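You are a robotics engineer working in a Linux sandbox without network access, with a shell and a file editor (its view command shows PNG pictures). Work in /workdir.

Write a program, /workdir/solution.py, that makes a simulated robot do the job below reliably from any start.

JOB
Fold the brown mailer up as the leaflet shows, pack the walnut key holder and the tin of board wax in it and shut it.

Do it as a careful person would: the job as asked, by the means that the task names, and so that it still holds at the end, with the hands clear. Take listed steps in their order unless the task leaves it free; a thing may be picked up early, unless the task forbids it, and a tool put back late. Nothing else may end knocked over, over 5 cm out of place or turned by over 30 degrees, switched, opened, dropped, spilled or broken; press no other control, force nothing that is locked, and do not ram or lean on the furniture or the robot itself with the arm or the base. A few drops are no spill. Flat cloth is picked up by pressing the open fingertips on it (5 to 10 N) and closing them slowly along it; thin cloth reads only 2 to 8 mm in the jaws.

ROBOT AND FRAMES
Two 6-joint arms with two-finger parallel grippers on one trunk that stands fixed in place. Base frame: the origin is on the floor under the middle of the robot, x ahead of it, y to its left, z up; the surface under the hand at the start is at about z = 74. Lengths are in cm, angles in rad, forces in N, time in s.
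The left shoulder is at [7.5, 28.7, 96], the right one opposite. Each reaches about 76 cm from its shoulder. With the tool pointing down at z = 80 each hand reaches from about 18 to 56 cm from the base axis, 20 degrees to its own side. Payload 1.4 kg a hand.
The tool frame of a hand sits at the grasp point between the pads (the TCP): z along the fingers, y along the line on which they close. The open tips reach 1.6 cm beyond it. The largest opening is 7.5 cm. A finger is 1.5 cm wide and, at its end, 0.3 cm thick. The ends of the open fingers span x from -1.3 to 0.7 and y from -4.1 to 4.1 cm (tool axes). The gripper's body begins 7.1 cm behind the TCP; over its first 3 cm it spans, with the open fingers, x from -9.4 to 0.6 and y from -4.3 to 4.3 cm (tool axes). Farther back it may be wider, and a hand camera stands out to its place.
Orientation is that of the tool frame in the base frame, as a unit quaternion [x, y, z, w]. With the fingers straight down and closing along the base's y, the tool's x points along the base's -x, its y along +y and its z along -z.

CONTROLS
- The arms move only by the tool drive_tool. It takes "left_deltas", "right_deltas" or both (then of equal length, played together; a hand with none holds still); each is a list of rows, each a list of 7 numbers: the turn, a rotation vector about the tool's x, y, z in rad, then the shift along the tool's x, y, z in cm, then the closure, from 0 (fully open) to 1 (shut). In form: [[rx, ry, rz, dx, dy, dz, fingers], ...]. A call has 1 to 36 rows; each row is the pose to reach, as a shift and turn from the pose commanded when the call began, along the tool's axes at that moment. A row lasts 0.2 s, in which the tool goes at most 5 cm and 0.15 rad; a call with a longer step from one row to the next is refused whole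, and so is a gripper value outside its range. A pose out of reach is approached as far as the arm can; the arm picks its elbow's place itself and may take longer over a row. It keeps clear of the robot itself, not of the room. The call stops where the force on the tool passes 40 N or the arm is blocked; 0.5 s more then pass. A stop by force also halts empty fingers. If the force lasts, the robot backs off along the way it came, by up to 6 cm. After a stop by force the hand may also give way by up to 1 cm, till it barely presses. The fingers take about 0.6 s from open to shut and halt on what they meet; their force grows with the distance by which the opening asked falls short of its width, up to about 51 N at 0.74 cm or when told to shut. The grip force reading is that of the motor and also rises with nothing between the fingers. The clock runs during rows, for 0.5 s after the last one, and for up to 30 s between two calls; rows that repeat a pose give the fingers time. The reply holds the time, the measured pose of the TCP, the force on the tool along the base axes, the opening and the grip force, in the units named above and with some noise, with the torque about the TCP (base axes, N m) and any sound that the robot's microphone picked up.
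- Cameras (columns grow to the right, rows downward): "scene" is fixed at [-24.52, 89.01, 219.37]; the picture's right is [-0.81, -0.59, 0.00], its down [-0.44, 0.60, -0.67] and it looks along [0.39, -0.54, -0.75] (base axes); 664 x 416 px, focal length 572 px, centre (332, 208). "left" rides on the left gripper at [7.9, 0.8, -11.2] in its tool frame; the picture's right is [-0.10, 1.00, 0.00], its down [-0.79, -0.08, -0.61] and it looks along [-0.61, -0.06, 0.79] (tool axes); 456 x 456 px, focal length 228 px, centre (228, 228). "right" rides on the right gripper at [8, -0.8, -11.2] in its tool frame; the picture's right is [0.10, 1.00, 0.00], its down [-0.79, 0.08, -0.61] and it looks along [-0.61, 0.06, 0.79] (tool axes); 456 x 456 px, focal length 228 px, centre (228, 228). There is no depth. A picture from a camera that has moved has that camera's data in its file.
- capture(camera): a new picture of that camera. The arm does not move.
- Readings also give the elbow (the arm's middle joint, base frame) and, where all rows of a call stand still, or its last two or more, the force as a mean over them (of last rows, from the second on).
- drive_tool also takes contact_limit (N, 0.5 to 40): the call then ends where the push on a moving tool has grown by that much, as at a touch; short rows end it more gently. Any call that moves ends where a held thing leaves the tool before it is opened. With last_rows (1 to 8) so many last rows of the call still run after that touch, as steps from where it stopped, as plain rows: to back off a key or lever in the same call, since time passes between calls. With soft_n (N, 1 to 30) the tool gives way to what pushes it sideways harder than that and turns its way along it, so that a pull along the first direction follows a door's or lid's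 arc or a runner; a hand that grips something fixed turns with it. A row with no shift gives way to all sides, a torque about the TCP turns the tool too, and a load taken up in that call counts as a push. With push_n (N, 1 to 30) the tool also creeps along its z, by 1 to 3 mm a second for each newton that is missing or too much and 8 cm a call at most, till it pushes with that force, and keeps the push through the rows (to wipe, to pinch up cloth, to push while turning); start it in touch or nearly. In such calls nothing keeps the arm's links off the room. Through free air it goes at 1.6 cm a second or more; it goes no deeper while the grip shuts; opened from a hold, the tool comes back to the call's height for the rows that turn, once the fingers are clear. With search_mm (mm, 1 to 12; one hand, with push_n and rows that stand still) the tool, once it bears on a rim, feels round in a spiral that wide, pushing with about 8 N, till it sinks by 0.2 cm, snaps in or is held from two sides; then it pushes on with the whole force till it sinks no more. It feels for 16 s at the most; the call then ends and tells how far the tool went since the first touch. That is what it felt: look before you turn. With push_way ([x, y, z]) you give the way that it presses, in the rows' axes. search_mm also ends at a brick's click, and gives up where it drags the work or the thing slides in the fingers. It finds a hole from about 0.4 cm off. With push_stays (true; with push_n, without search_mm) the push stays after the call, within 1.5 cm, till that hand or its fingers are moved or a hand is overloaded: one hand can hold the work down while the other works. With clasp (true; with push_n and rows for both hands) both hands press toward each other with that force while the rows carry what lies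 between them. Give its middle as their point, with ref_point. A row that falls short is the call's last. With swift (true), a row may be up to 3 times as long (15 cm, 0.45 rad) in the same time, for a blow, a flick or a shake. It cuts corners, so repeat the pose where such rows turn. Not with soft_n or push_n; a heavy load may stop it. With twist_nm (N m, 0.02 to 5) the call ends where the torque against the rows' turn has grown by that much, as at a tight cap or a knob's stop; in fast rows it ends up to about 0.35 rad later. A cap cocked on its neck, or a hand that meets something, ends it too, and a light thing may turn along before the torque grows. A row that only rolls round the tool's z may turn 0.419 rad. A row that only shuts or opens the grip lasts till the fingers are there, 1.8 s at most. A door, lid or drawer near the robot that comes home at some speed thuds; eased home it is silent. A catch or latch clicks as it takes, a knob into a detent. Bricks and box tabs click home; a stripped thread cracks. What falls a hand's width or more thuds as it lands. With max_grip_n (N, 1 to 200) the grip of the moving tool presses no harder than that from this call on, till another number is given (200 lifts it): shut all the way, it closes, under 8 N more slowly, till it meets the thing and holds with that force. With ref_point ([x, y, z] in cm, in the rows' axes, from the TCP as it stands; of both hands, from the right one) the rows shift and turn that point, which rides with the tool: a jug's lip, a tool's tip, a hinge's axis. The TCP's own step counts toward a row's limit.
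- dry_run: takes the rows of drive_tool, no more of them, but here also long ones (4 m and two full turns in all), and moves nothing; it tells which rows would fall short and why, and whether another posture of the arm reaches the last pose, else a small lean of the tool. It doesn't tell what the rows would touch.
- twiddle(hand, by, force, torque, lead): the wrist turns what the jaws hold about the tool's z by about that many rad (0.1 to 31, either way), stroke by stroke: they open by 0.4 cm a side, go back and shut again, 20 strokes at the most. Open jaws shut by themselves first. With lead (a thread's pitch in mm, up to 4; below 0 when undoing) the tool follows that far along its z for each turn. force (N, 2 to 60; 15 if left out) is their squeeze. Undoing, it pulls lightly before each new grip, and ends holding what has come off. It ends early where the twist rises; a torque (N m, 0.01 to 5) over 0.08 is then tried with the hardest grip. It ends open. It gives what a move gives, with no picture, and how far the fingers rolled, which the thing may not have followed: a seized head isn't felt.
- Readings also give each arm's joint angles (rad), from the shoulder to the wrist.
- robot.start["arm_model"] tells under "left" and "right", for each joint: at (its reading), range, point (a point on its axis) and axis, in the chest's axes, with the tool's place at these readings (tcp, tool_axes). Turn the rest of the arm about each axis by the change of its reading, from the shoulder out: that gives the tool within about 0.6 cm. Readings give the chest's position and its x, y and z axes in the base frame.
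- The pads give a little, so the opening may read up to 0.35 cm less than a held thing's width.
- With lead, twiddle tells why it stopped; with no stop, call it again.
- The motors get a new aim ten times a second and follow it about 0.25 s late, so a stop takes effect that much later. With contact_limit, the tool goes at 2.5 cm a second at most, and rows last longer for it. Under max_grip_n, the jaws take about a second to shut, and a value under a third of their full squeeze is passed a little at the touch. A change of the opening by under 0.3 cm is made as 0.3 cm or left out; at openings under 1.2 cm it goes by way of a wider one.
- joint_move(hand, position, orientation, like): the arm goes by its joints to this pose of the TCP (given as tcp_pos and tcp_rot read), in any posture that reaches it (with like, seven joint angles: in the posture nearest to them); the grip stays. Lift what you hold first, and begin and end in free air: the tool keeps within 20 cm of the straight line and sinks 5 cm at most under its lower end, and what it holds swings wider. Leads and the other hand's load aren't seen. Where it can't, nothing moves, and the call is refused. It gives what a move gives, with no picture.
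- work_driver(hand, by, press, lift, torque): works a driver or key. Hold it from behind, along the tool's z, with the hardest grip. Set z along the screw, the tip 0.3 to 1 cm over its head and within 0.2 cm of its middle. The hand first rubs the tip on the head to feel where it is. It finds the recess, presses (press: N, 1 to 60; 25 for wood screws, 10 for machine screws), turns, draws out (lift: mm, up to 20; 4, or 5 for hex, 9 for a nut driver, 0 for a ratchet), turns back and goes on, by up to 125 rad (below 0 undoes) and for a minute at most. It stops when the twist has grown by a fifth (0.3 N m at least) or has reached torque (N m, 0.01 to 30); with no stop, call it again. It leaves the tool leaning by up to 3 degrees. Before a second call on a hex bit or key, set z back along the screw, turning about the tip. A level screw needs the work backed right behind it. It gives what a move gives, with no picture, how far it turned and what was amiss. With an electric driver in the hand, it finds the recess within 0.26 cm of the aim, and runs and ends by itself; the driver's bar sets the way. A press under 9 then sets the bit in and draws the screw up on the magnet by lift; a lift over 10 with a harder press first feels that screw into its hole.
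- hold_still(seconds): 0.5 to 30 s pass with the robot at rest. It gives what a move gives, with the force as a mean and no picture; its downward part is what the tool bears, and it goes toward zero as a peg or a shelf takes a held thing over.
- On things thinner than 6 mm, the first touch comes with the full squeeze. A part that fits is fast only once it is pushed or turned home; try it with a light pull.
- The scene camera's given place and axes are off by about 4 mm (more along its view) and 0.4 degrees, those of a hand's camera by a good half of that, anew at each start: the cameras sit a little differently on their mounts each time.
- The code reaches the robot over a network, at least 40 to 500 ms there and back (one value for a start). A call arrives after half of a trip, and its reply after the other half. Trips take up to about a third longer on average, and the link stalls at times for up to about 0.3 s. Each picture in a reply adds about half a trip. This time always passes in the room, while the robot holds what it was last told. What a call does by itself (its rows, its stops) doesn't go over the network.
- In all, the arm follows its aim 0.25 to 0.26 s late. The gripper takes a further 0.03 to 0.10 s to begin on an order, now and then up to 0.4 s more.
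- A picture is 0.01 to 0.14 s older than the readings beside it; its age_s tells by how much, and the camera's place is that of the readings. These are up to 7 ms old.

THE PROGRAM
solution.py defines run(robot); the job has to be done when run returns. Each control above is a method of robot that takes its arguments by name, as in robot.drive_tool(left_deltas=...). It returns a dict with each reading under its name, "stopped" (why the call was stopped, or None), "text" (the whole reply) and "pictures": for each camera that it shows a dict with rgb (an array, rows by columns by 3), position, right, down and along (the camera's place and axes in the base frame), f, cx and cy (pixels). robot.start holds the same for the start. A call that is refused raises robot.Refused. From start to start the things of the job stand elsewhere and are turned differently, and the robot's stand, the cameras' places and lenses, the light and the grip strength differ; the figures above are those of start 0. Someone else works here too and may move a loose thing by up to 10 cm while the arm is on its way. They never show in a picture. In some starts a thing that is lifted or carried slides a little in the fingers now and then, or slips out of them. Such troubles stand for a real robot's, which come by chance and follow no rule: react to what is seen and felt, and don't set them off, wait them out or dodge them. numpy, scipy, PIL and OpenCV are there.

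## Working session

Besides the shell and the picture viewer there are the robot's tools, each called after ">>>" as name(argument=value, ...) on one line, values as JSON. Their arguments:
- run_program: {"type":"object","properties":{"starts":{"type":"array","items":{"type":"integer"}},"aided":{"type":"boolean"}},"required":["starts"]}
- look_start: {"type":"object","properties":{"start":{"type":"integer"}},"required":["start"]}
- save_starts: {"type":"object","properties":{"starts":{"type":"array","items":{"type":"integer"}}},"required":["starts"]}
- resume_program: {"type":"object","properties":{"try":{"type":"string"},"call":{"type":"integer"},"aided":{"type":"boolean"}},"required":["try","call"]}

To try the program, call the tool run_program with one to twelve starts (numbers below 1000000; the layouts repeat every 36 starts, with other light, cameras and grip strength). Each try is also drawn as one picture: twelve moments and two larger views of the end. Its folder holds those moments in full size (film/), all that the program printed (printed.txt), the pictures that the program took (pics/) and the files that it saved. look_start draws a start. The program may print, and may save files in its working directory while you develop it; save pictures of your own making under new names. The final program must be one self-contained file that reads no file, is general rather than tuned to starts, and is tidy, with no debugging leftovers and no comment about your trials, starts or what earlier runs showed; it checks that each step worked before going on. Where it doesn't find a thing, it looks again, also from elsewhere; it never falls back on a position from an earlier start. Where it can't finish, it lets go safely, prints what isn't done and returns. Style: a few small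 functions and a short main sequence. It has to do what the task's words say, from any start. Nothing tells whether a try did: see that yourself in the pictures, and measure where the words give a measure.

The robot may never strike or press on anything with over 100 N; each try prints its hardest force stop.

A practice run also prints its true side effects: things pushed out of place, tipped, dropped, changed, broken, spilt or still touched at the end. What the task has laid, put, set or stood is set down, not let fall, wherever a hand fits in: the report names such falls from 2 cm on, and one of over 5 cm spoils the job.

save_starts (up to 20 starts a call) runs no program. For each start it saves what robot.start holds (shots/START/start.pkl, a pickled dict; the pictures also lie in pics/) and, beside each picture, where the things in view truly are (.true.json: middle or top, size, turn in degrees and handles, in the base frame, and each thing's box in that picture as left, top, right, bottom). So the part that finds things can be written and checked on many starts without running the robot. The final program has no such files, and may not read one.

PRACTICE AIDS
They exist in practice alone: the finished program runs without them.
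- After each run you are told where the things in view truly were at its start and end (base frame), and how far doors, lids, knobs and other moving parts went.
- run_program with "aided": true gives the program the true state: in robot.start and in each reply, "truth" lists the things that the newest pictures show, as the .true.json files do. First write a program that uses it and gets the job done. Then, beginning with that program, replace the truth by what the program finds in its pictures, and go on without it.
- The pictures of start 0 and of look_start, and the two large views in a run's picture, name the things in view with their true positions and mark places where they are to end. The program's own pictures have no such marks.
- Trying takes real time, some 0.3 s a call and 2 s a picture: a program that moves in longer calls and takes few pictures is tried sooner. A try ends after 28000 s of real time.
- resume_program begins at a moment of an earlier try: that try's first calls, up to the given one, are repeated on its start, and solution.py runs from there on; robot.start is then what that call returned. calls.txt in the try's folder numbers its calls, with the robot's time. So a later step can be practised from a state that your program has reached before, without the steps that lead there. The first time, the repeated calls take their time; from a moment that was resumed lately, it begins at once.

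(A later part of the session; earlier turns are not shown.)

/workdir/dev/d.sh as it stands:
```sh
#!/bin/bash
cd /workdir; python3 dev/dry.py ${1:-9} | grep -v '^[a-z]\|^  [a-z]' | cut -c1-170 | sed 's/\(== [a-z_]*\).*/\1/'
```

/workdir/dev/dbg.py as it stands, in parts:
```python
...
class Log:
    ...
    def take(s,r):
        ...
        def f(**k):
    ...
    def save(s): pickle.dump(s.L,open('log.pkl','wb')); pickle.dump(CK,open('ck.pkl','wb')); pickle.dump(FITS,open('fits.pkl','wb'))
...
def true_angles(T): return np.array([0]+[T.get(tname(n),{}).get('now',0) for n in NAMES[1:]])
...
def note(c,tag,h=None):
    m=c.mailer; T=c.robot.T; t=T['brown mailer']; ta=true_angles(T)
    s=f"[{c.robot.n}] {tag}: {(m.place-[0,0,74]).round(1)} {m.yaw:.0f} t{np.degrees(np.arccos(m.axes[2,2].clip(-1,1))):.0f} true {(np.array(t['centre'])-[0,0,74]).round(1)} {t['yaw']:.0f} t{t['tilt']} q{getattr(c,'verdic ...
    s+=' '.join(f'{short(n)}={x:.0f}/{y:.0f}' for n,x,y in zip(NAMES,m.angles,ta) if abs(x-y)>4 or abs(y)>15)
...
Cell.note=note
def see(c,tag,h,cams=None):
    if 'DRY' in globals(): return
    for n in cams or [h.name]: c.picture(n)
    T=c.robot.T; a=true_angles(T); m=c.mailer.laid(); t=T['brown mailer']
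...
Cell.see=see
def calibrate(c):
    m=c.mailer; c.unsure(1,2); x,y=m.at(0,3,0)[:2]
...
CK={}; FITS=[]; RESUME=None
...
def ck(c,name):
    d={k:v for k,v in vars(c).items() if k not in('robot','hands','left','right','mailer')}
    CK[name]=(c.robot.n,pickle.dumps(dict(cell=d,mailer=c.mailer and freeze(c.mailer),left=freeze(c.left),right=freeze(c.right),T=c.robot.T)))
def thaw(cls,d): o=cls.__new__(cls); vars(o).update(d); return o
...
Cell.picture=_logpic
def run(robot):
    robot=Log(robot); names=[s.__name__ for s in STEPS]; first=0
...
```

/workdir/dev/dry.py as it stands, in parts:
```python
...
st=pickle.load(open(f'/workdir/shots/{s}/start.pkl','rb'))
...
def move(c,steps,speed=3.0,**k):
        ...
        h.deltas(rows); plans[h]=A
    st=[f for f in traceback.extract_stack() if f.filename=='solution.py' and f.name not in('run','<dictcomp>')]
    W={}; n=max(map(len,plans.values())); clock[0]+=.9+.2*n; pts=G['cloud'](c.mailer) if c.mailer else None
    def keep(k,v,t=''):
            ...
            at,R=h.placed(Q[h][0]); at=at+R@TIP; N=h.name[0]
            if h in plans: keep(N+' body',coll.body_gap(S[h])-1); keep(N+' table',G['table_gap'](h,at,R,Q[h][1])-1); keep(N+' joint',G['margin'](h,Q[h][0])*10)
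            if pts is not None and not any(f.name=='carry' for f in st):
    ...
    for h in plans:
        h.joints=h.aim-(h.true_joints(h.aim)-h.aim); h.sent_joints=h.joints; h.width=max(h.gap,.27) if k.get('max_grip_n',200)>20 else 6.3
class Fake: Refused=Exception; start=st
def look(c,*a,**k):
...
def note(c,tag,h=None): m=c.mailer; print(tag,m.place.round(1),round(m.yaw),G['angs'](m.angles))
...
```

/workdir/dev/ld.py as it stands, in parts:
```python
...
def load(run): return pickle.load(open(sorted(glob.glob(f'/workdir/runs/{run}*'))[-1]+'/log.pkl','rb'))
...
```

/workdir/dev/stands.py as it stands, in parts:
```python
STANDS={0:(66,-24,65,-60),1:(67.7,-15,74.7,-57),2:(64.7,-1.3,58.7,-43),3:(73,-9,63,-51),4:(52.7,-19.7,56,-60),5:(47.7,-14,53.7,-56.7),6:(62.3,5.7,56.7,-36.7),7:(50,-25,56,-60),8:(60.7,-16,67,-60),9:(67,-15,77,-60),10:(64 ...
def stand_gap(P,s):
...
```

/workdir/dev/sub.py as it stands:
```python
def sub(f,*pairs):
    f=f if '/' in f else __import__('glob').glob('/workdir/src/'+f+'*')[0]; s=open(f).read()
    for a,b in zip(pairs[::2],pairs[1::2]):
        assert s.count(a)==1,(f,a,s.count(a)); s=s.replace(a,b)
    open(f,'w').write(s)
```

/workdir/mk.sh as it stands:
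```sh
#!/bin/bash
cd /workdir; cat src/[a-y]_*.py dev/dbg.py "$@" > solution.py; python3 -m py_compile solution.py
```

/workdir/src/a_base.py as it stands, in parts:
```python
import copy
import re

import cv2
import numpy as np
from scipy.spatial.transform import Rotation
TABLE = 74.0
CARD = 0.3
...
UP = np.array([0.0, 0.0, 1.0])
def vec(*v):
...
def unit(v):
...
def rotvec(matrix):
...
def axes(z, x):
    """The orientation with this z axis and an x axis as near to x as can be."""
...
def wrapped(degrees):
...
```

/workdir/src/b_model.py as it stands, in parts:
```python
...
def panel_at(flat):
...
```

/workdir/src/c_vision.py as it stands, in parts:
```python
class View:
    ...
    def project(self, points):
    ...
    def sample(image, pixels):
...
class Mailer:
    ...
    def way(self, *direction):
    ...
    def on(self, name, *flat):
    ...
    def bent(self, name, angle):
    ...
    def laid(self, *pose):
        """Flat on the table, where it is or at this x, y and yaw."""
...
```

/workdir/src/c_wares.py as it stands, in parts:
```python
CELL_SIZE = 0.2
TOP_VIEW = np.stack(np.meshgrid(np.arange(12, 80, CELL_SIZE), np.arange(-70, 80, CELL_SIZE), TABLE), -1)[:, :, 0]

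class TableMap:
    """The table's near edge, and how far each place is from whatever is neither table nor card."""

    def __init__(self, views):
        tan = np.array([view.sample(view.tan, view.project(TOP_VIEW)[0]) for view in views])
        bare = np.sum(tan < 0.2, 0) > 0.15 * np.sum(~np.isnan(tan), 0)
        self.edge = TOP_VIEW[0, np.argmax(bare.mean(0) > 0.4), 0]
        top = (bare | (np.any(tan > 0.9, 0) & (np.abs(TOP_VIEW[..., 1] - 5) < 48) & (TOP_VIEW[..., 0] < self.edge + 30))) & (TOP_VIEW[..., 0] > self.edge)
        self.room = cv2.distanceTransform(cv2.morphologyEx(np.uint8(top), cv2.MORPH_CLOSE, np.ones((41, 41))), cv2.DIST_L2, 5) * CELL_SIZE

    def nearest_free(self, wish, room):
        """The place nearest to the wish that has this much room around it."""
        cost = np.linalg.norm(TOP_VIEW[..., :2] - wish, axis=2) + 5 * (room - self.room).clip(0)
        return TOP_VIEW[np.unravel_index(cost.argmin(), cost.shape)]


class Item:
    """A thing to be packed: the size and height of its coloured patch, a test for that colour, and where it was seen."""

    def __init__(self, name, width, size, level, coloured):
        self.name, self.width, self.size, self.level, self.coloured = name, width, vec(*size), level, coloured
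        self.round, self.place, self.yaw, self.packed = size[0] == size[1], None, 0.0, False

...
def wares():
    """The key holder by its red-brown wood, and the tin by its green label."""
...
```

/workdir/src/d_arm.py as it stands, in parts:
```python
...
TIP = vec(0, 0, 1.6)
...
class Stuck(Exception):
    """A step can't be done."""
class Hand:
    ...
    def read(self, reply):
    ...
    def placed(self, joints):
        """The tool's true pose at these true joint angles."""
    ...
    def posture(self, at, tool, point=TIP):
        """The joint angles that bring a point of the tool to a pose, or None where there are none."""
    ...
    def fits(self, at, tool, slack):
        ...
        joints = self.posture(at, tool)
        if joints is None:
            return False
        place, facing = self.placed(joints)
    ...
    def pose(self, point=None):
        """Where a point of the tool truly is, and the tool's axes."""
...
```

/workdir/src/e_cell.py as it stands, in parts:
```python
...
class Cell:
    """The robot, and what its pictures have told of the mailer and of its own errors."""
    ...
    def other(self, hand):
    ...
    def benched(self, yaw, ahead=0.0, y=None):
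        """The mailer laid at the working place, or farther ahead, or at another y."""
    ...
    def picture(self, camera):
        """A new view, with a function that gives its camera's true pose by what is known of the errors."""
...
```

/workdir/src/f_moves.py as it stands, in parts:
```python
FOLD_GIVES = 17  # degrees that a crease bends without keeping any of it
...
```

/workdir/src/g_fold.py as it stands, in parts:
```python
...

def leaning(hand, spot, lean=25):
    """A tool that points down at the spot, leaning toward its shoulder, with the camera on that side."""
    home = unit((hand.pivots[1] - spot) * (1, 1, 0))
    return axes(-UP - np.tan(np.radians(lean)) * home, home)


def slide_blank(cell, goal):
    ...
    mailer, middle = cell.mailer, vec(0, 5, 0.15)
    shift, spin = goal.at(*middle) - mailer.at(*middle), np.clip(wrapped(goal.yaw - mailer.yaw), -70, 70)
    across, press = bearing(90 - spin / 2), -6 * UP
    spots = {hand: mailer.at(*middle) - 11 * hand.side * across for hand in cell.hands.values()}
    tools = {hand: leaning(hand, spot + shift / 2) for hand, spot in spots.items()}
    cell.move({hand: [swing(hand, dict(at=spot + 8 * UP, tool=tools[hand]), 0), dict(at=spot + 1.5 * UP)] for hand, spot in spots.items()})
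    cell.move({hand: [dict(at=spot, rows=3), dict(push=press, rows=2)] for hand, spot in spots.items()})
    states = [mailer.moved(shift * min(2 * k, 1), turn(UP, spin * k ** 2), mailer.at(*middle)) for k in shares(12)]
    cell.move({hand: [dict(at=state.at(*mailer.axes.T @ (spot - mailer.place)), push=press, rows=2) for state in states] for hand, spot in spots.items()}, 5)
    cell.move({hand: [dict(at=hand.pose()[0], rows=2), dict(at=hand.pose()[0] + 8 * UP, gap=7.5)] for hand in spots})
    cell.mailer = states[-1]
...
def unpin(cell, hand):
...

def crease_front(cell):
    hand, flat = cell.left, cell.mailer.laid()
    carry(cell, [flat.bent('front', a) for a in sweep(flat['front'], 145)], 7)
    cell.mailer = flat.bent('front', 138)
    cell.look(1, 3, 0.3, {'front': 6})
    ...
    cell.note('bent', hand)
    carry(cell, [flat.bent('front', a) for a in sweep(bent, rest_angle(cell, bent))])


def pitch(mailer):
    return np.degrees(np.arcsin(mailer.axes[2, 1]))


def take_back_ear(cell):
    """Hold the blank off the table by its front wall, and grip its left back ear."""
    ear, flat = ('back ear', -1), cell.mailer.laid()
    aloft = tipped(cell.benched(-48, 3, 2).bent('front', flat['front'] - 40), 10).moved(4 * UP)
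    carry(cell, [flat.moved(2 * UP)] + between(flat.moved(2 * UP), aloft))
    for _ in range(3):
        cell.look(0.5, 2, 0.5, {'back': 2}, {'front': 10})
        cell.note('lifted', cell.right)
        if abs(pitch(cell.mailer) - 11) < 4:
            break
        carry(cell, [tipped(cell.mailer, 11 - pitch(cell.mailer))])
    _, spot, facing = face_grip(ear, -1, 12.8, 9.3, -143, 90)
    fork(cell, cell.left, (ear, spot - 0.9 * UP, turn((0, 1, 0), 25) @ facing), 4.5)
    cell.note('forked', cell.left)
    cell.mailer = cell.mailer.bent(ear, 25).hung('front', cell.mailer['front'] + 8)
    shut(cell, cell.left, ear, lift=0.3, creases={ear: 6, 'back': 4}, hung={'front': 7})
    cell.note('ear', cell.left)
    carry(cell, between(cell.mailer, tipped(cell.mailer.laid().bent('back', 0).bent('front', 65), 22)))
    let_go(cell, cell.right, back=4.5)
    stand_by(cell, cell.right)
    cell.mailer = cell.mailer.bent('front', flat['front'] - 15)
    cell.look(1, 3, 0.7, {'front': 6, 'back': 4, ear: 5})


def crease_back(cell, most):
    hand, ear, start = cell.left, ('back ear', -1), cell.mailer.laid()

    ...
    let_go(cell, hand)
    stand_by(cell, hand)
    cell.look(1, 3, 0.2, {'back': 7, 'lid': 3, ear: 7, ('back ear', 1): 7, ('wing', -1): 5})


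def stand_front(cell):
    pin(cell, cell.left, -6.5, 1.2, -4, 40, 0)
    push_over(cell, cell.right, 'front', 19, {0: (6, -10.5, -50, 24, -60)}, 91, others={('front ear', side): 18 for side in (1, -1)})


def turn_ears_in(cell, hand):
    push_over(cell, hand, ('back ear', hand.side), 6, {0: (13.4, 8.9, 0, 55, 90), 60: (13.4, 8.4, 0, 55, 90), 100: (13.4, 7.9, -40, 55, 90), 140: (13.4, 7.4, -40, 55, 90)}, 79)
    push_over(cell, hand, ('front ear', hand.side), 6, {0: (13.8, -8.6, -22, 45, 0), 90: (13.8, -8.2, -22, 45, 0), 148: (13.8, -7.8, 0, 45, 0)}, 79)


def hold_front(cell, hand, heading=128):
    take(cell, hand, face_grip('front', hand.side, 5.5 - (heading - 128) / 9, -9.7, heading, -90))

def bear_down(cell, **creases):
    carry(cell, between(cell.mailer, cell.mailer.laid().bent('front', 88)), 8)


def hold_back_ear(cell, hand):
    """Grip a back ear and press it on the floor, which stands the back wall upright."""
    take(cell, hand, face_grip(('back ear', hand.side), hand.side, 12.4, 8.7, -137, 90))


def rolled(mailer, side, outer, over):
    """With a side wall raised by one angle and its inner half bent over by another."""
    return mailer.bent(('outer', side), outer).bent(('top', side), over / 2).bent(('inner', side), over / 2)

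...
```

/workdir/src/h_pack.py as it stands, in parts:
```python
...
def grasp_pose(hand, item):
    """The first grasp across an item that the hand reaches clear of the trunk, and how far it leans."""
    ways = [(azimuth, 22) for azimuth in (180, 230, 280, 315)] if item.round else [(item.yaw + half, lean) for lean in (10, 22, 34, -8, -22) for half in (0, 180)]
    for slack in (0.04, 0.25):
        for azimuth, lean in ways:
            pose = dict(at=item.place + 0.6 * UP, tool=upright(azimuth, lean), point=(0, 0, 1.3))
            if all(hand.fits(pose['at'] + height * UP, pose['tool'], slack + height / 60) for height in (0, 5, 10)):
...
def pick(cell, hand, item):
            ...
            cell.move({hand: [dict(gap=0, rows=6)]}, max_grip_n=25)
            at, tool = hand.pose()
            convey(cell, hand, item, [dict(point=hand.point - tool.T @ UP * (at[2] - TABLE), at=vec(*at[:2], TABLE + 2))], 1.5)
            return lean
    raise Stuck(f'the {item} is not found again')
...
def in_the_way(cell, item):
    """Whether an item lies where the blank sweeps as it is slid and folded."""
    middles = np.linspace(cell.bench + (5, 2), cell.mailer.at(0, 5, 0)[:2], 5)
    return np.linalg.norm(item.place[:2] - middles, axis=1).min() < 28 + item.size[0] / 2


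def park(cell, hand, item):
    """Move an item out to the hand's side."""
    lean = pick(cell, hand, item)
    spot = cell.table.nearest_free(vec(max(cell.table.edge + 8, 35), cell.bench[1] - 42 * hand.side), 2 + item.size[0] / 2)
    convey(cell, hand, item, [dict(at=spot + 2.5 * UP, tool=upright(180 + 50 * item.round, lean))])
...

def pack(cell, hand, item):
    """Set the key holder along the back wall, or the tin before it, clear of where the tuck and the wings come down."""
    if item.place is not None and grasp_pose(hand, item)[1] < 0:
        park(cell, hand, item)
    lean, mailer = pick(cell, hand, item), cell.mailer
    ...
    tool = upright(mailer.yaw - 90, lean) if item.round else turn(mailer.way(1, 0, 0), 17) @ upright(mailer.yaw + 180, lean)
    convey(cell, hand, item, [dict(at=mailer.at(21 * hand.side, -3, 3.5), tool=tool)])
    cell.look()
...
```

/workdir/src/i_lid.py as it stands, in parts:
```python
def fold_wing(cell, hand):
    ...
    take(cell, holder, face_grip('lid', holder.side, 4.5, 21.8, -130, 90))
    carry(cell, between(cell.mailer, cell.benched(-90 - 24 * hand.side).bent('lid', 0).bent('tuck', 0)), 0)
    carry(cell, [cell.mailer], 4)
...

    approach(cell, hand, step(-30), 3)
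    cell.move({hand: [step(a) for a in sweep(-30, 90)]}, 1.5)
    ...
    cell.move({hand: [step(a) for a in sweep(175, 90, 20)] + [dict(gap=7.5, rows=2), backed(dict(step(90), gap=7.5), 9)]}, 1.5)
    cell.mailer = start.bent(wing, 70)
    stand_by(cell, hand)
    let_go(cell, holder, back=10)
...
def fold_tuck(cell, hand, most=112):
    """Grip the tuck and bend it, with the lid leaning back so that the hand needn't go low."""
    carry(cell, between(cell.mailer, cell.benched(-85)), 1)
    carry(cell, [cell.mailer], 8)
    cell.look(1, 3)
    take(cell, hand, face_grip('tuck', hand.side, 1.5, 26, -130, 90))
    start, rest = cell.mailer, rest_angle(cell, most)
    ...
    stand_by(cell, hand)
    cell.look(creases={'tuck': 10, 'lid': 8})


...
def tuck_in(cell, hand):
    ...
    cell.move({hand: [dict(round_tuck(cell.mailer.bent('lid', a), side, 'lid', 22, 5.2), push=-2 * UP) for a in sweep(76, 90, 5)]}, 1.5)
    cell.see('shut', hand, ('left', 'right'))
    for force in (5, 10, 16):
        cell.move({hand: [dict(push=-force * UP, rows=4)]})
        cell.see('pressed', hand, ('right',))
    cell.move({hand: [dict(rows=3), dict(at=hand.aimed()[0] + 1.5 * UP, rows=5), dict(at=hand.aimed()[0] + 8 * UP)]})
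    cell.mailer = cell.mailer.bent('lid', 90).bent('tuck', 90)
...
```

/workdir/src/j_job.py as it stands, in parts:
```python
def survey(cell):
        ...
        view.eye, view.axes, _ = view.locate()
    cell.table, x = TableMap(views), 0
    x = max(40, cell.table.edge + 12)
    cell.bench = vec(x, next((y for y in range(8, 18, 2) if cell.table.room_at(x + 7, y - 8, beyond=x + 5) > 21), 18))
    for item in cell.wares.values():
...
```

```bash
cd /workdir; python3 - <<'E'
exec(open('dev/sub.py').read())
s=open('src/c_wares.py').read(); i,j=s.index('class TableMap'),s.index('class Item')
open('src/c_wares.py','w').write(s[:i]+'''class TableMap:
    """The table's near edge, and how far each place is from the other edges and from what stands on the table."""

    def __init__(self, views, blank):
        tan = np.array([view.sample(view.tan, view.project(TOP_VIEW)[0]) for view in views])
        top = (np.sum(tan < 0.2, 0) > 0.15 * np.sum(~np.isnan(tan), 0)) | (panel_at((TOP_VIEW - blank.place) @ blank.axes) >= 0)
        self.edge = TOP_VIEW[0, np.argmax(top.mean(0) > 0.45), 0]
        top = cv2.morphologyEx(np.uint8(top | (TOP_VIEW[..., 0] < self.edge + 2)), cv2.MORPH_CLOSE, np.ones((41, 41)))
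        self.room = cv2.distanceTransform(top, cv2.DIST_L2, 5) * CELL_SIZE

    def room_at(self, x, y):
        return self.room[tuple(np.int32((vec(x, y) - TOP_VIEW[0, 0, :2]) / CELL_SIZE)[::-1])]

    def nearest_free(self, wish, room):
        """The place nearest to the wish that has this much room around it."""
        cost = np.linalg.norm(TOP_VIEW[..., :2] - wish, axis=2) + 5 * (room - np.minimum(self.room, TOP_VIEW[..., 0] - self.edge)).clip(0)
        return TOP_VIEW[np.unravel_index(cost.argmin(), cost.shape)]


'''+s[j:])
sub('j_',"""    cell.table, x = TableMap(views), 0
""","""    cell.table = TableMap(views, cell.mailer)
""",", beyond=x + 5)",")")
open('src/j_job.py','a').write('''

def withdraw(cell, doubts):
    """Set down and let go of whatever is held, draw both hands back and see how the mailer lies."""
    for hand in cell.hands.values():
        with suppress(Stuck):
            if hand.load:
                put(cell, hand, hand.load.origin)
            elif hand.hold:
                carry(cell, between(cell.mailer, cell.mailer.laid()))
    for hand in cell.hands.values():
        at = hand.pose(TIP)[0]
        with suppress(Stuck):
            if hand.hold or at[2] < TABLE + 10 or np.linalg.norm(at - cell.mailer.at(0, 3, 12)) < 15:
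                let_go(cell, hand, hand.width + 3 if hand.hold else hand.gap)
    stand_by(cell, *cell.hands.values())
    cell.mailer = cell.mailer.laid()
    cell.look(1.5, 5, 0.1, doubts)


def next_step(cell):
    """The first step that the mailer still calls for: its function, the hand, and the creases that it bends."""
    mailer, hands = cell.mailer, list(cell.hands.values())
    loose = [hand for hand in hands if not locked(mailer, hand.side)]
    steps = [(park, hand, []) for hand, item in cell.wares.items() if mailer['front'] < 8 and (item.place is None or in_the_way(cell, item))]
    if len(loose) == 2:
        steps += [(fold_front, cell.left, ['front'])] * (mailer['front'] < 55) + [(fold_back, cell.left, ['back', ('back ear', -1), 'front'])] * (mailer['back'] < 68)
        steps += [(stand_front, cell.right, ['front'])] * (mailer['front'] < 84)
    for hand in loose:
        ears = [('back ear', hand.side), ('front ear', hand.side)]
        steps += [(turn_ears_in, hand, ears)] * any(mailer[ear] < 66 for ear in ears)
    steps += [(fold_side, hand, [('outer', hand.side)]) for hand in loose]
    steps += [(pack, hand, []) for hand, item in cell.wares.items() if not item.packed]
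    if mailer['lid'] < 85:
        steps += [(fold_wing, hand, [('wing', hand.side), 'lid']) for hand in hands[::-1] if mailer['wing', hand.side] < 82]
        steps += [(fold_tuck, cell.left, ['tuck', 'lid'])] * (mailer['tuck'] < 35) + [(shut_lid, cell.left, ['lid', 'tuck'])]
    return steps[0] if steps else None


def attempt(cell, step, hand, creases):
    """Try a step. Whatever comes of it, end with the hands clear and the mailer seen."""
    doubt = 7
    try:
        step(cell, hand)
    except (Stuck, cell.robot.Refused) as trouble:
        doubt = 30
        cell.told(trouble)
    for _ in range(3):
        with suppress(Stuck, cell.robot.Refused):
            return withdraw(cell, dict.fromkeys(creases, doubt))
        doubt = 30
    raise Stuck('the mailer is lost from sight')


def work(cell):
    tries = Counter()
    while step := next_step(cell):
        tries[step[:2]] += 1
        if tries[step[:2]] > 4:
            raise Stuck(f'{step[0].__name__.replace("_", " ")} fails')
        attempt(cell, *step)
''')
sub('a_',"import re\n","import re\nfrom collections import Counter\nfrom contextlib import suppress\n")
sub('h_',"def park(cell, hand, item):\n    \"\"\"Move an item out to the hand's side.\"\"\"\n","def park(cell, hand):\n    \"\"\"Move the hand's item out to its side.\"\"\"\n    item = cell.wares[hand]\n    if item.place is None:\n        return find(cell, hand, item)\n",
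"def pack(cell, hand, item):","def pack(cell, hand):","    if item.place is not None and grasp_pose(hand, item)[1] < 0:\n        park(cell, hand, item)","    item = cell.wares[hand]\n    if item.place is not None and grasp_pose(hand, item)[1] < 0:\n        park(cell, hand)",
"            at, tool = hand.pose()\n","            at, tool = hand.pose()\n            item.origin = item.place\n")
sub('c_wares',"self.round, self.place, self.yaw, self.packed = size[0] == size[1], None, 0.0, False","self.round, self.place, self.origin, self.yaw, self.packed = size[0] == size[1], None, None, 0.0, False")
sub('g_','''def crease_front(cell):
    hand, flat = cell.left, cell.mailer.laid()
''','''def crease_front(cell):
    """Bend the held front wall far over, so that it stays up, and learn how much of a bend the card keeps."""
    hand, flat = cell.left, cell.mailer.laid()
''','''rest_angle(cell, bent))])


def pitch''','''rest_angle(cell, bent))])
    set_down(cell, cell.benched(-55, 3, cell.bench[1] - 2))
    let_go(cell, hand)
    stand_by(cell, hand)
    cell.look(1, 3, 0.1, {'front': 9})
    cell.keeps = np.clip(cell.mailer['front'] / (bent - FOLD_GIVES), 0.56, 0.78)


def fold_front(cell, hand):
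    """Slide the blank to the working place, get hold of its front wall and crease that."""
    goal = cell.benched(-55, 4)
    for _ in range(6):
        if np.linalg.norm(cell.mailer.place - goal.place) < 2.5 and abs(wrapped(cell.mailer.yaw - goal.yaw)) < 7:
            break
        slide_blank(cell, goal)
        cell.note('slid')
    stand_by(cell, cell.right)
    for _ in range(4):
        if cell.mailer['front'] < 8:
            pinch_up_front(cell)
            cell.note('pinch')
    if cell.mailer['front'] < 8:
        raise Stuck('the front wall stays flat')
    scoop_front(cell)
    unpin(cell, cell.right)
    stand_by(cell, cell.right)
    set_down(cell, cell.benched(-55, 4))
    cell.look(1, 3, 0.1, {'front': 4})
    note_hold(cell, hand, 'front')
    crease_front(cell)


def pitch''',
"cell.benched(-48, 3, 2)","cell.benched(-48, 3, min(cell.bench[1] + 2, 14))",
'''def stand_front(cell):
    pin(cell, cell.left, -6.5, 1.2, -4, 40, 0)
    push_over(cell, cell.right,''','''def fold_back(cell, hand):
    take(cell, cell.right, face_grip('front', 1, 3, -9.5, 122, -90))
    take_back_ear(cell)
    crease_back(cell, min(bend_for(cell, 89), 163))


def stand_front(cell, hand):
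    pin(cell, cell.left, -6.5, 1.2, -4, 40, 0)
    push_over(cell, hand,''',
'''def turn_ears_in(cell, hand):
''','''def turn_ears_in(cell, hand):
    hold_front(cell, cell.other(hand))
    bear_down(cell, cell.benched(-105 if hand is cell.right else -88))
''','''148: (13.8, -7.8, 0, 45, 0)}, 79)
''','''148: (13.8, -7.8, 0, 45, 0)}, 79)
    stand_by(cell, hand)
    bear_down(cell, cell.benched(-90))
''','''def bear_down(cell, **creases):
    carry(cell, between(cell.mailer, cell.mailer.laid().bent('front', 88)), 8)
''','''def bear_down(cell, goal):
    """Slide the mailer to a place by its front wall, and press it on the table there."""
    carry(cell, between(cell.mailer, goal.bent('front', 88)), 1)
    carry(cell, [cell.mailer], 8)
    cell.look(1, 3, 0.1, {'front': 4})
''','''-137, 90))

''','''-137, 90))
    carry(cell, between(cell.mailer, cell.mailer.laid().bent('back', 90).bent(('back ear', hand.side), 88)), 3)
    carry(cell, [cell.mailer.bent('back', 92)], 8)
    cell.look(0.5, 2, 0.1, {'front': 4, 'back': 5})

''')
open('src/g_fold.py','a').write('''

def locked(mailer, side):
    return mailer['outer', side] > 78 and mailer['top', side] + mailer['inner', side] > 160


def fold_side(cell, hand):
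    holder = cell.other(hand)
    (hold_side if locked(cell.mailer, holder.side) else hold_back_ear)(cell, holder)
    raise_side(cell, hand, holder)
    roll_side(cell, hand)
    seat_side(cell, hand)
''')
sub('i_',"cell.benched(-90 - 24 * hand.side)","cell.benched(-90 - 24 * hand.side, y=4)",
'''    stand_by(cell, hand)
    let_go(cell, holder, back=10)
    stand_by(cell, holder)
    cell.look(creases={wing: 30, 'lid': 5})
''','''    cell.mailer = start.bent(wing, rest_angle(cell, 168))
    stand_by(cell, hand)
    let_go(cell, holder, back=10)
''',"    cell.mailer = start.bent(wing, 70)\n","",
'''    carry(cell, between(cell.mailer, cell.benched(-85)), 1)
    carry(cell, [cell.mailer], 8)
    cell.look(1, 3)
''','''    hold_front(cell, cell.right, 140)
    bear_down(cell, cell.benched(-85, y=6))
''','''    cell.look(creases={'tuck': 10, 'lid': 8})
''','''    bear_down(cell, cell.benched(-102, y=9))
''','''    stand_by(cell, hand)
    cell.look(creases={'lid': 15})
''','''

def shut_lid(cell, hand):
    lower_lid(cell, hand)
    cell.note('lowered', hand)
    stop_behind(cell, cell.other(hand))
    tuck_in(cell, hand)
''',"""    for force in (5, 10, 16):
        cell.move({hand: [dict(push=-force * UP, rows=4)]})
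        cell.see('pressed', hand, ('right',))
""","""    cell.move({hand: [dict(push=-force * UP, rows=4) for force in (5, 10)]})
""","    cell.see('shut', hand, ('left', 'right'))\n","")
s=open('dev/dbg.py').read(); i=s.index('def calibrate'); j=s.index('CK={}'); k=s.index('def run(')
s=s[:i]+'''def told(c,what,item=None):
    if item: print('  ',what,item,item.place[:2].round(1),round(item.yaw),[(t['centre'],t['yaw']) for n,t in c.robot.T.items() if item.name in n])
    else:
        import traceback; print(f'[{c.robot.n}] TROUBLE',str(what)[:150],[f'{f.name}:{f.lineno}' for f in traceback.extract_tb(what.__traceback__)][1:])
Cell.told=told
'''+s[j:k]+'''_attempt=attempt; UNTIL=None
class Enough(Exception): pass
def attempt(c,step,hand,creases):
    name=step.__name__+'_'+hand.name[0]
    if UNTIL and name.startswith(UNTIL): raise Enough
    _attempt(c,step,hand,creases); c.note('== '+name)
    while name in CK: name+='+'
    ck(c,name)
def run(robot):
    robot=Log(robot)
    try:
        if RESUME:
            import base64,zlib; name,robot.n,d=pickle.loads(zlib.decompress(base64.b85decode(RESUME))); d=pickle.loads(d)
            c=thaw(Cell,d['cell']); c.robot=robot; robot.T=d['T']; c.mailer=thaw(Mailer,d['mailer']); c.left,c.right=thaw(Hand,d['left']),thaw(Hand,d['right']); c.hands=dict(left=c.left,right=c.right)
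            c.wares=dict(zip(c.hands.values(),wares())); [vars(it).update(v) for it,v in zip(c.wares.values(),d['wares'])]
            c.table=thaw(TableMap,dict(edge=d['table'][0],room=cv2.resize(d['table'][1].astype(np.float32),TOP_VIEW.shape[1::-1])))
        else:
            c=Cell(robot); survey(c); c.note('== survey'); print('edge',c.table.edge.round(1),'bench',c.bench); [it.place is None or c.told('at',it) for it in c.wares.values()]; ck(c,'survey')
        work(c); print('DONE')
    except Enough: pass
    except Stuck as e:
        c.told(e)
        if 'DRY' not in globals(): [c.picture(n) for n in('left','right','scene')]; c.note('end')
    finally: robot.save()
'''
s=s.replace("not in('robot','hands','left','right','mailer')}","not in('robot','hands','left','right','mailer','wares','table')}").replace("T=c.robot.T)))","T={n:{k:v for k,v in t.items() if k in('centre','yaw','tilt','now')} for n,t in c.robot.T.items()},\n        wares=[{k:v for k,v in vars(it).items() if k!='coloured'} for it in c.wares.values()],table=(c.table.edge,c.table.room[::10,::10].clip(0,40).astype(np.uint8)))))")
s=s.replace("t=T['brown mailer']; ta=true_angles(T)\n","t=T.get('brown mailer',dict(centre=[0,0,74],yaw=0,tilt=0)); ta=true_angles(T)\n")
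s=s.replace("if 'DRY' in globals(): return\n","if 'DRY' in globals() or not SEE: return\n").replace("def see(","SEE=False\ndef see(")
open('dev/dbg.py','w').write(s)
open('exp/g1.py','w').write('')
E
./mk.sh exp/g1.py; sed -n '/^class Fake/,$p' dev/dry.py | cut -c1-250
```

```text
class Fake: Refused=Exception; start=st
def look(c,*a,**k):
    clock[1]+=2; f=sys._getframe(1)
    if f.f_code.co_name=='push_over': c.mailer=c.mailer.bent(f.f_locals['panel'],f.f_locals['sprung'])
C.look=look; C.move=move; C.fit=lambda *a,**k:100; C.find_fingertips=lambda *a:0; C.picture=lambda *a:clock.__setitem__(1,clock[1]+1)
def note(c,tag,h=None): m=c.mailer; print(tag,m.place.round(1),round(m.yaw),G['angs'](m.angles))
C.note=note; G['holds']=lambda *a:True; G['Item'].spotted=lambda s,v:setattr(s,'sides',0) or True; G['Log'].save=lambda s:0; G['DRY']=True
G['run'](Fake()); print('dry time %.0f s, %d pictures'%tuple(clock))
```

```bash
cd /workdir; python3 - <<'E'
s=open('dev/dry.py').read(); i=s.index('class Fake')
s=s[:i].replace("h.width=max(h.gap,.27) if k.get('max_grip_n',200)>20 else 6.3","h.width=(c.wares[h].width if h.gap==0 and any(f.name in('pick','convey') for f in st) else max(h.gap,.27)) if k.get('max_grip_n',200)>20 else 6.3")
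s=s.replace("st=[f for f in traceback.extract_stack() if f.filename=='solution.py' and f.name not in('run','<dictcomp>')]","st=[f for f in traceback.extract_stack() if f.filename=='solution.py' and f.name not in('run','<dictcomp>','work','attempt')]")
s=s.replace("            if h in plans: keep(N+' body'","            if h in plans and i%2==0: keep(N+' stand',stand_gap(hand_pts(at,R,Q[h][1],S[h]),int(s)%36))\n            if h in plans: keep(N+' body'")
s+='''class Fake: Refused=type('R',(Exception,),{}); start=st
exec(open('/workdir/dev/stands.py').read()); unit,vec=G['unit'],G['vec']
def hand_pts(at,R,gap,S):
    V=np.array([(x,s*(t+gap/2),z) for x,t,z in G['_F'][0]+G['_F'][1] for s in(1,-1)]+G['_B'][0]+G['_B'][1]+[(8.7+a,b,-12.2+d) for a in(-2.2,2.2) for b in(-3,3) for d in(-2.2,2.2)])
    W=S[0][-5:]; r=S[1][-5:,None]; return np.vstack([(V-TIP)@R.T+at,W+r*(1,0,0),W+r*(0,-1,0),W+r*(.7,-.7,0)])
T={t['name']:t for t in st['truth']}
def look(c,*a,**k):
    clock[1]+=2; f=sys._getframe(1)
    if f.f_code.co_name=='push_over': c.mailer=c.mailer.bent(f.f_locals['panel'],f.f_locals['sprung'])
    return []
def search(c,views):
    c.mailer=G['true_mailer'](T)
    for it in c.wares.values(): t=[t for n,t in T.items() if it.name in n][0]; it.place=vec(*t['centre'][:2],74); it.yaw=t['yaw']
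def tm(s,views,blank):
    P=G['TOP_VIEW']; a,b,c,d=STANDS[int(sys.argv[1])%36]; v=G['View'](st['pictures']['scene']); bare=v.sample(v.tan,v.project(P)[0])<.2; s.edge=min((17,22,27,32),key=lambda e:abs(e-P[0,np.argmax(bare.mean(0)>.12),0]))
    s.room=np.min([np.linalg.norm(P[...,:2]-p,axis=2) for p in np.linspace((a,b),(c,d),30)],0)
class V: camera='left'; locate=lambda s:(0,0,0)
C.look=look; C.search=search; C.move=move; C.fit=lambda *a,**k:100; C.find_fingertips=lambda *a:0; C.picture=lambda *a:clock.__setitem__(1,clock[1]+1) or V()
def note(c,tag,h=None): m=c.mailer; tag.startswith('==') and print(tag,m.place.round(1),round(m.yaw))
C.note=note; G['TableMap'].__init__=tm; G['Item'].spotted=lambda s,v:True; G['Log'].save=lambda s:0; G['DRY']=True; _t=C.told; C.told=lambda c,w,i=None:i or _t(c,w)
G['run'](Fake()); print('dry time %.0f s, %d pictures'%tuple(clock))
'''
open('dev/dry.py','w').write(s)
open('dev/d.sh','w').write('''#!/bin/bash
cd /workdir; python3 dev/dry.py ${1:-9} | grep -v '^   !! . card[^,]*$' | cut -c1-200 | sed 's/\\(== [a-z_]*\\).*/\\1/' | tr '\\n' '~' | sed 's/~==/ ==/g' | tr '~' '\\n'
''')
E
dev/d.sh 5
```

```text
== surveyTraceback (most recent call last):
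  File "/workdir/dev/dry.py", line 55, in <module>
    G['run'](Fake()); print('dry time %.0f s, %d pictures'%tuple(clock))
    ~~~~~~~~^^^^^^^^
  File "solution.py", line 1611, in run
    c=Cell(robot); survey(c); c.note('== survey'); print('edge',c.table.edge.round(1),'bench',c.bench); [it.place is None or c.told('at',it) for it in c.wares.values()]; ck(c,'survey')
                                                                ^^^^^^^^^^^^^^^^^^
AttributeError: 'int' object has no attribute 'round'
```

```bash
cd /workdir; sed -i 's/c.table.edge.round(1)/round(c.table.edge,1)/' dev/dbg.py; ./mk.sh exp/g1.py; dev/d.sh 5 2>&1 | tail -30
```

```text
Traceback (most recent call last):
  File "/workdir/dev/dry.py", line 55, in <module>
    G['run'](Fake()); print('dry time %.0f s, %d pictures'%tuple(clock))
    ~~~~~~~~^^^^^^^^
  File "solution.py", line 1612, in run
    work(c); print('DONE')
    ~~~~^^^
  File "solution.py", line 1529, in work
    while step := next_step(cell):
                  ~~~~~~~~~^^^^^^
  File "solution.py", line 1499, in next_step
    steps += [(fold_front, cell.left, ['front'])] * (mailer['front'] < 55) + [(fold_back, cell.left, ['back', ('back ear', -1), 'front'])] * (mailer['back'] < 68)
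             ~~~~~~~~~~~~~~~~~~~~~~~~~~~~~~~~~~~~~^~~~~~~~~~~~~~~~~~~~~~~~
TypeError: can't multiply sequence by non-int of type 'numpy.bool'
== survey
edge 17 bench [40. 16.]
```

```bash
cd /workdir; python3 - <<'E'
s=open('src/j_job.py').read(); i,j=s.index('def next_step'),s.index('def attempt')
s=s[:i]+'''def steps_left(cell):
    """The steps that the mailer still calls for, in their order: the function, its hand and the creases that it bends."""
    mailer, loose = cell.mailer, [hand for hand in cell.hands.values() if not locked(cell.mailer, hand.side)]
    if len(loose) == 2:
        if mailer['front'] < 8:
            yield from ((park, hand, []) for hand, item in cell.wares.items() if item.place is None or in_the_way(cell, item))
        if mailer['front'] < 55:
            yield fold_front, cell.left, ['front']
        if mailer['back'] < 68:
            yield fold_back, cell.left, ['back', ('back ear', -1), 'front']
        if mailer['front'] < 84:
            yield stand_front, cell.right, ['front']
    for hand in loose:
        ears = [('back ear', hand.side), ('front ear', hand.side)]
        if min(mailer[ear] for ear in ears) < 66:
            yield turn_ears_in, hand, ears
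    yield from ((fold_side, hand, [('outer', hand.side)]) for hand in loose)
    yield from ((pack, hand, []) for hand, item in cell.wares.items() if not item.packed)
    if mailer['lid'] < 85:
        yield from ((fold_wing, hand, [('wing', hand.side), 'lid']) for hand in (cell.right, cell.left) if mailer['wing', hand.side] < 82)
        if mailer['tuck'] < 35:
            yield fold_tuck, cell.left, ['tuck', 'lid']
        yield shut_lid, cell.left, ['lid', 'tuck']


'''+s[j:].replace("next_step(cell)","next(steps_left(cell), None)")
open('src/j_job.py','w').write(s)
E
./mk.sh exp/g1.py; dev/d.sh 5 2>&1 | tail -30
```

```text
== survey
edge 17 bench [40. 16.] == park_l
   !! arms -0.2  fold_front:1072 unpin:1007 == fold_front_l == fold_back_l
   !! arms 0.2  stand_front:1134 push_over:943
   !! arms 0.2  stand_front:1134 push_over:945 == stand_front_r == turn_ears_in_l
   !! r body -2.7  turn_ears_in:1141 push_over:941 approach:914 == turn_ears_in_r
   !! l table 0.5 , l card 0.7 fing:Li fold_side:1238 raise_side:1192 == fold_side_l == fold_side_r == pack_l
[0] TROUBLE the right hand does not reach [37.  16.  83.6] [1.02 1.37 0.13 1.44 1.88 0.98] ['pack:1342', 'convey:1297', 'move:13', 'plan:560'] == pack_r
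[0] TROUBLE the right hand does not reach [37.  16.  83.6] [1.02 1.37 0.13 1.44 1.88 0.98] ['pack:1342', 'convey:1297', 'move:13', 'plan:560'] == pack_r
[0] TROUBLE the right hand does not reach [37.  16.  83.6] [1.02 1.37 0.13 1.44 1.88 0.98] ['pack:1342', 'convey:1297', 'move:13', 'plan:560'] == pack_r
[0] TROUBLE the right hand does not reach [37.  16.  83.6] [1.02 1.37 0.13 1.44 1.88 0.98] ['pack:1342', 'convey:1297', 'move:13', 'plan:560'] == pack_r
[0] TROUBLE pack fails ['work:1538']
dry time 503 s, 139 pictures
```

```bash
cd /workdir; python3 - <<'E'
exec(open('dev/sub.py').read())
sub('g_',"""    bear_down(cell, cell.benched(-105 if hand is cell.right else -88))
""","""    bear_down(cell, cell.benched(-98 + 8 * (hand is cell.left) - 7 * (hand is cell.right)))
""".replace("-98 + 8 * (hand is cell.left) - 7 * (hand is cell.right)","-105 if hand is cell.right else -90"),
"""140: (13.4, 7.4, -40, 55, 90)}, 79)
""","""140: (13.4, 7.4, -40, 55, 90)}, 79)
    if hand is cell.right:
        stand_by(cell, hand)
        bear_down(cell, cell.benched(-90))
""","""45, 0)}, 79)
    stand_by(cell, hand)
    bear_down(cell, cell.benched(-90))
""","""45, 0)}, 79)
""","""    holder = cell.other(hand)
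    (hold_side if locked(cell.mailer, holder.side) else hold_back_ear)(cell, holder)
""","""    holder = cell.other(hand)
    second = locked(cell.mailer, holder.side)
    (hold_side if second else hold_back_ear)(cell, holder)
""","""    seat_side(cell, hand)
""","""    seat_side(cell, hand)
    if second:
        stand_by(cell, hand)
        carry(cell, between(cell.mailer, cell.benched(-90, y=MIDDLE)), 1)
""")
sub('a_',"UP = np","MIDDLE = 6.0  # the y at which both hands work well over the box\nUP = np")
sub('h_',"    middles = np.linspace(cell.bench + (5, 2), cell.mailer.at(0, 5, 0)[:2], 5)\n","    middles = np.vstack([np.linspace(cell.bench + (5, 2), end, 5) for end in (cell.mailer.at(0, 5, 0)[:2], (cell.bench[0], MIDDLE))])\n",
"cell.bench[1] - 42 * hand.side)","MIDDLE - 40 if item.round else cell.bench[1] + 40)")
sub('i_',"cell.benched(-85, y=6)","cell.benched(-85, y=MIDDLE)")
E
./mk.sh exp/g1.py; cat > dev/all.sh <<'E'
#!/bin/bash
cd /workdir; for b in "$@"; do echo $b; done | xargs -P2 -I{} sh -c 'python3 dev/dry.py {} > /tmp/d_{}.txt 2>&1'
for b in "$@"; do echo "$b $(grep '^edge' /tmp/d_$b.txt) $(grep -o '== park_.' /tmp/d_$b.txt | cut -c9 | tr -d '\n') | $(grep '!!' /tmp/d_$b.txt | python3 -c "
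import sys,re
W={}
for l in sys.stdin:
    st='/'.join(re.findall(r' (\w+):\d+',l)[:2])
    for k,v in re.findall(r'(arms|. body|. stand|. table) (-?[\d.]+)',l): W[st+':'+k]=min(W.get(st+':'+k,9),float(v))
print(', '.join(f'{k} {v}' for k,v in W.items() if v<(.7 if 'stand' in k[-6:] else -.35)))")"; grep 'TROUBLE\|Error' /tmp/d_$b.txt | head -1 | cut -c1-190; done
E
chmod +x dev/all.sh; time dev/all.sh $(seq 0 35)
```

```text
0 edge 22 bench [40.  8.] lrrrr | 
[0] TROUBLE park fails ['work:1544']
1 edge 27 bench [40.  8.] llll | 
[0] TROUBLE the left hand does not reach [58.1 36.4 75.3] [-0.12  1.55  0.1   1.47  1.77  1.06] ['park:1330', 'pick:1292', 'move:13', 'plan:561']
2 edge 17 bench [40. 18.] l | 
3 edge 22 bench [40.  8.] lr | 
4 edge 17 bench [40. 10.] l | 
5 edge 17 bench [40. 16.] lr | 
6 edge 17 bench [40. 18.] llll | 
[0] TROUBLE park fails ['work:1544']
7 edge 17 bench [40.  8.] lr | 
8 edge 22 bench [40.  8.]  | 
9 edge 32 bench [44.  8.] l | 
[0] TROUBLE the right hand does not reach [50.5  1.6 90. ] [ 0.46  1.15  0.41  1.4   0.88 -1.41] ['fold_wing:1359', 'carry:871', 'move:13', 'plan:561']
10 edge 32 bench [44.  8.] lr | 
[0] TROUBLE the right hand does not reach [50.5  1.6 90. ] [ 0.46  1.14  0.41  1.4   0.88 -1.41] ['fold_wing:1359', 'carry:871', 'move:13', 'plan:561']
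11 edge 17 bench [40. 12.] lr | 
[0] TROUBLE the right hand does not reach [54.1  5.6 82.3] [ 0.63  1.28  0.41  1.02  1.52 -0.08] ['fold_front:1063', 'slide_blank:975', 'move:13', 'plan:561']
12 edge 27 bench [40.  8.] lr | 
13 edge 17 bench [40.  8.] l | 
[0] TROUBLE the tin is out of reach ['pack:1341', 'grasp_pose:1273']
14 edge 17 bench [40. 14.] lr | withdraw/let_go:arms -1.6
[0] TROUBLE the right hand does not reach [54.4  7.9 74.3] [ 0.65  1.44  0.4   0.87  1.49 -0.15] ['fold_front:1063', 'slide_blank:974', 'move:13', 'plan:561']
15 edge 22 bench [40.  8.] l | 
16 edge 17 bench [40.  8.] lr | 
17 edge 17 bench [40. 16.] lr | 
18 edge 27 bench [40.  8.] lr | 
19 edge 22 bench [40.  8.] r | 
20 edge 22 bench [40.  8.] r | 
21 edge 27 bench [40.  8.] l | 
22 edge 17 bench [40.  8.] lr | 
23 edge 17 bench [40.  8.] lrrrr | 
[0] TROUBLE park fails ['work:1544']
24 edge 27 bench [40.  8.] l | 
25 edge 17 bench [40.  8.] r | 
26 edge 27 bench [40.  8.] r | 
27 edge 17 bench [40. 12.] l | 
28 edge 27 bench [40. 14.] lr | 
29 edge 17 bench [40.  8.] l | 
30 edge 17 bench [40. 18.] lr | 
31 edge 17 bench [40. 14.] l | 
32 edge 22 bench [40.  8.] llll | 
[0] TROUBLE park fails ['work:1544']
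33 edge 17 bench [40. 16.] l | withdraw/let_go:arms -0.9
[0] TROUBLE the right hand does not reach [52.9  9.  74.3] [ 0.69  1.44  0.4   0.87  1.52 -0.1 ] ['fold_front:1063', 'slide_blank:974', 'move:13', 'plan:561']
34 edge 22 bench [40.  8.] l | 
35 edge 22 bench [40.  8.] l | 
real	3m16.933s
user	5m59.144s
sys	0m5.715s
```

```bash
cd /workdir; python3 - <<'E'
exec(open('dev/sub.py').read())
sub('h_',"for azimuth in (180, 230, 280, 315)]","for azimuth in range(180, 320, 15)]",
"""    middles = np.vstack([np.linspace(cell.bench + (5, 2), end, 5) for end in (cell.mailer.at(0, 5, 0)[:2], (cell.bench[0], MIDDLE))])
    return np.linalg.norm(item.place[:2] - middles, axis=1).min() < 28 + item.size[0] / 2
""","""    goal = cell.bench + (6, 2)
    middles = vec(goal, (cell.bench[0], MIDDLE), (goal + cell.mailer.at(0, 5, 0)[:2]) / 2)
    return item.origin is None and np.linalg.norm(item.place[:2] - middles, axis=1).min() < 28 + item.size[0] / 2
""")
sub('d_',"        if joints is None:\n            return False","        if joints is None or joints[2] < 0.3:\n            return False")
sub('j_',"cell.table.edge + 12","cell.table.edge + 10.5")
sub('g_',"""def leaning(hand, spot, lean=25):""","def leaning(hand, spot):",
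"""    home = unit((hand.pivots[1] - spot) * (1, 1, 0))
    return axes(-UP - np.tan(np.radians(lean)) * home, home)
""","""    home = (hand.pivots[1] - spot) * (1, 1, 0)
    return axes(-UP - np.tan(np.radians(np.interp(np.linalg.norm(home), (42, 56), (23, 37)))) * unit(home), home)
""","mailer.yaw), -70, 70)","mailer.yaw), -60, 60)","- 11 * hand.side * across","- 10.5 * hand.side * across",
"""    tools = {hand: leaning(hand, spot + shift / 2) for hand, spot in spots.items()}
""","","dict(at=spot + 8 * UP, tool=tools[hand])","dict(at=spot + 7 * UP, tool=leaning(hand, spot))",
"""    cell.move({hand: [dict(at=state.at(*mailer.axes.T @ (spot - mailer.place)), push=press, rows=2) for state in states] for hand, spot in spots.items()}, 5)
""","""    ways = {hand: [state.at(*mailer.axes.T @ (spot - mailer.place)) for state in states] for hand, spot in spots.items()}
    cell.move({hand: [dict(at=spot, tool=leaning(hand, spot), push=press, rows=2) for spot in way] for hand, way in ways.items()}, 5)
""","hand.pose()[0] + 8 * UP, gap=7.5","hand.pose()[0] + 7 * UP, gap=7.5")
s=open('dev/dry.py').read()
s=s.replace("s.edge=min((17,22,27,32),key=lambda e:abs(e-P[0,np.argmax(bare.mean(0)>.12),0]))","s.edge=min((17,22,27,32),key=lambda e:abs(e-P[0,np.argmax(bare.mean(0)>.2),0]))")
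open('dev/dry.py','w').write(s)
E
./mk.sh exp/g1.py; dev/all.sh 0 1 6 9 10 11 13 14 23 32 33 26 25 12
```

```text
0 edge 22 bench [40.  8.] l | 
1 edge 27 bench [40.  8.] lr | 
6 edge 17 bench [40. 18.] r | 
[0] TROUBLE the left hand does not reach [36.5 47.3 76.6] [-0.73  0.61  1.91  0.78  1.4   1.99] ['pack:1347', 'convey:1303', 'move:13', 'plan:561']
9 edge 32 bench [42.5  8. ] l | 
[0] TROUBLE the right hand does not reach [49.2  2.1 90. ] [ 0.48  1.13  0.44  1.41  0.87 -1.48] ['fold_wing:1360', 'carry:871', 'move:13', 'plan:561']
10 edge 32 bench [42.5  8. ] l | 
[0] TROUBLE the right hand does not reach [49.2  2.1 90. ] [ 0.48  1.13  0.44  1.41  0.87 -1.48] ['fold_wing:1360', 'carry:871', 'move:13', 'plan:561']
11 edge 17 bench [40. 12.] lr | 
13 edge 17 bench [40.  8.] l | 
14 edge 17 bench [40. 14.] l | 
23 edge 17 bench [40.  8.] l | 
32 edge 22 bench [40.  8.] lr | 
33 edge 17 bench [40. 16.] l | 
[0] TROUBLE the tin is out of reach ['pack:1342', 'grasp_pose:1273']
26 edge 27 bench [40.  8.] r | 
25 edge 17 bench [40.  8.] r | 
12 edge 27 bench [40.  8.] lr | 
```

```bash
cd /workdir; python3 - <<'E'
exec(open('dev/sub.py').read())
sub('h_',"    ways = [(azimuth, 22) for azimuth in range(180, 320, 15)] if item.round else [(item.yaw + half, lean) for lean in (10, 22, 34, -8, -22) for half in (0, 180)]\n",
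"    azimuths, leans = (range(180, 320, 15), (22, -1, -15)) if item.round else ((item.yaw, item.yaw + 180), (10, 22, 34, -8, -22))\n",
"        for azimuth, lean in ways:\n","        for lean, azimuth in product(leans, azimuths):\n",
"[dict(at=mailer.at(21 * hand.side, -3, 3.5), tool=tool)]","[dict(at=mailer.at(23 * hand.side, -3, 3.5)), dict(tool=tool)]")
sub('a_',"from contextlib import suppress\n","from contextlib import suppress\nfrom itertools import product\n")
E
cat > dev/s9.py <<'E'
exec(open('/workdir/dev/ld.py').read()); exec(open('/workdir/dev/hull.py').read())
def err(h,p):
    q=h.posture(p['at'],p['tool']); return 99 if q is None else np.degrees(np.linalg.norm(rotvec(h.placed(q)[1]@p['tool'].T)))
for x in (40,42.5):
  for y in (0,4,8):
    for tn in (12,18,24):
        r=[]
        for h,o in((HR,HL),(HL,HR)):
            side=h.side; m=state(x,y,-90-tn*side,front=90,back=90); wing=('wing',side)
            def step(angle):
                azimuth, st = np.interp(angle, (90, 180), (38, 0)), m.bent(wing, angle)
                touch, gap = st.on(wing, 12.7 * side, 19.2, -CARD / 2), np.interp(angle, (30, 90, 180), (3, 6, 0.6))
                return dict(at=touch,tool=slanted(st, side, azimuth, 50))
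            f=backed(step(-30),8); f['at']=f['at']+m.way(2*side,0,1)
            r+=[max(err(h,step(a)) for a in(-30,30,90,175)),err(h,f),*(err(o,hold_pose(m,face_grip('lid',o.side,4.5,21.8,hd,90))) for hd in(-130,-140))]
        print(x,y,tn,np.round(r).astype(int))
E
python3 dev/s9.py
```

```text
40 0 12 [ 2 14  0  0  2 14  0  0]
40 0 18 [0 9 0 0 0 9 0 0]
40 0 24 [0 4 0 0 0 4 0 0]
40 4 12 [ 0 12  0  0  6 99  0  0]
40 4 18 [ 0  6  0  0  2 13  0  0]
40 4 24 [0 1 0 1 0 8 1 0]
40 8 12 [ 0  9  0  0 10 99  0  0]
40 8 18 [ 0  3  0  0  6 99  0  0]
40 8 24 [ 0  0  1  3  2 13  3  2]
42.5 0 12 [ 5 16  0  0  5 16  0  0]
42.5 0 18 [ 0 11  0  0  0 11  0  0]
42.5 0 24 [0 6 4 4 0 6 4 4]
42.5 4 12 [ 3 14  0  0  7 99  0  0]
42.5 4 18 [ 0  8  0  0  2 14  1  0]
42.5 4 24 [0 3 3 4 0 9 5 4]
42.5 8 12 [ 1 12  0  0 11 99  0  0]
42.5 8 18 [ 0  6  0  1  6 99  5  1]
42.5 8 24 [ 0  0  3  5  2 14 99  6]
```

```bash
cd /workdir; python3 - <<'E'
exec(open('dev/sub.py').read())
sub('i_',"cell.benched(-90 - 24 * hand.side, y=4)","cell.benched(-90 - 20 * hand.side, y=2)","step(-30), 3)","step(-30), 3, 6)")
E
./mk.sh exp/g1.py; dev/all.sh 6 9 33 21
```

```text
6 edge 17 bench [40. 18.] r | 
[0] TROUBLE the left hand does not reach [37.  29.1 77.7] [-0.25  0.47  2.13  0.71  1.33  1.99] ['pack:1348', 'convey:1304', 'move:13', 'plan:562']
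9 edge 32 bench [42.5  8. ] l | 
33 edge 17 bench [40. 16.] l | 
21 edge 27 bench [40.  8.] l | 
```

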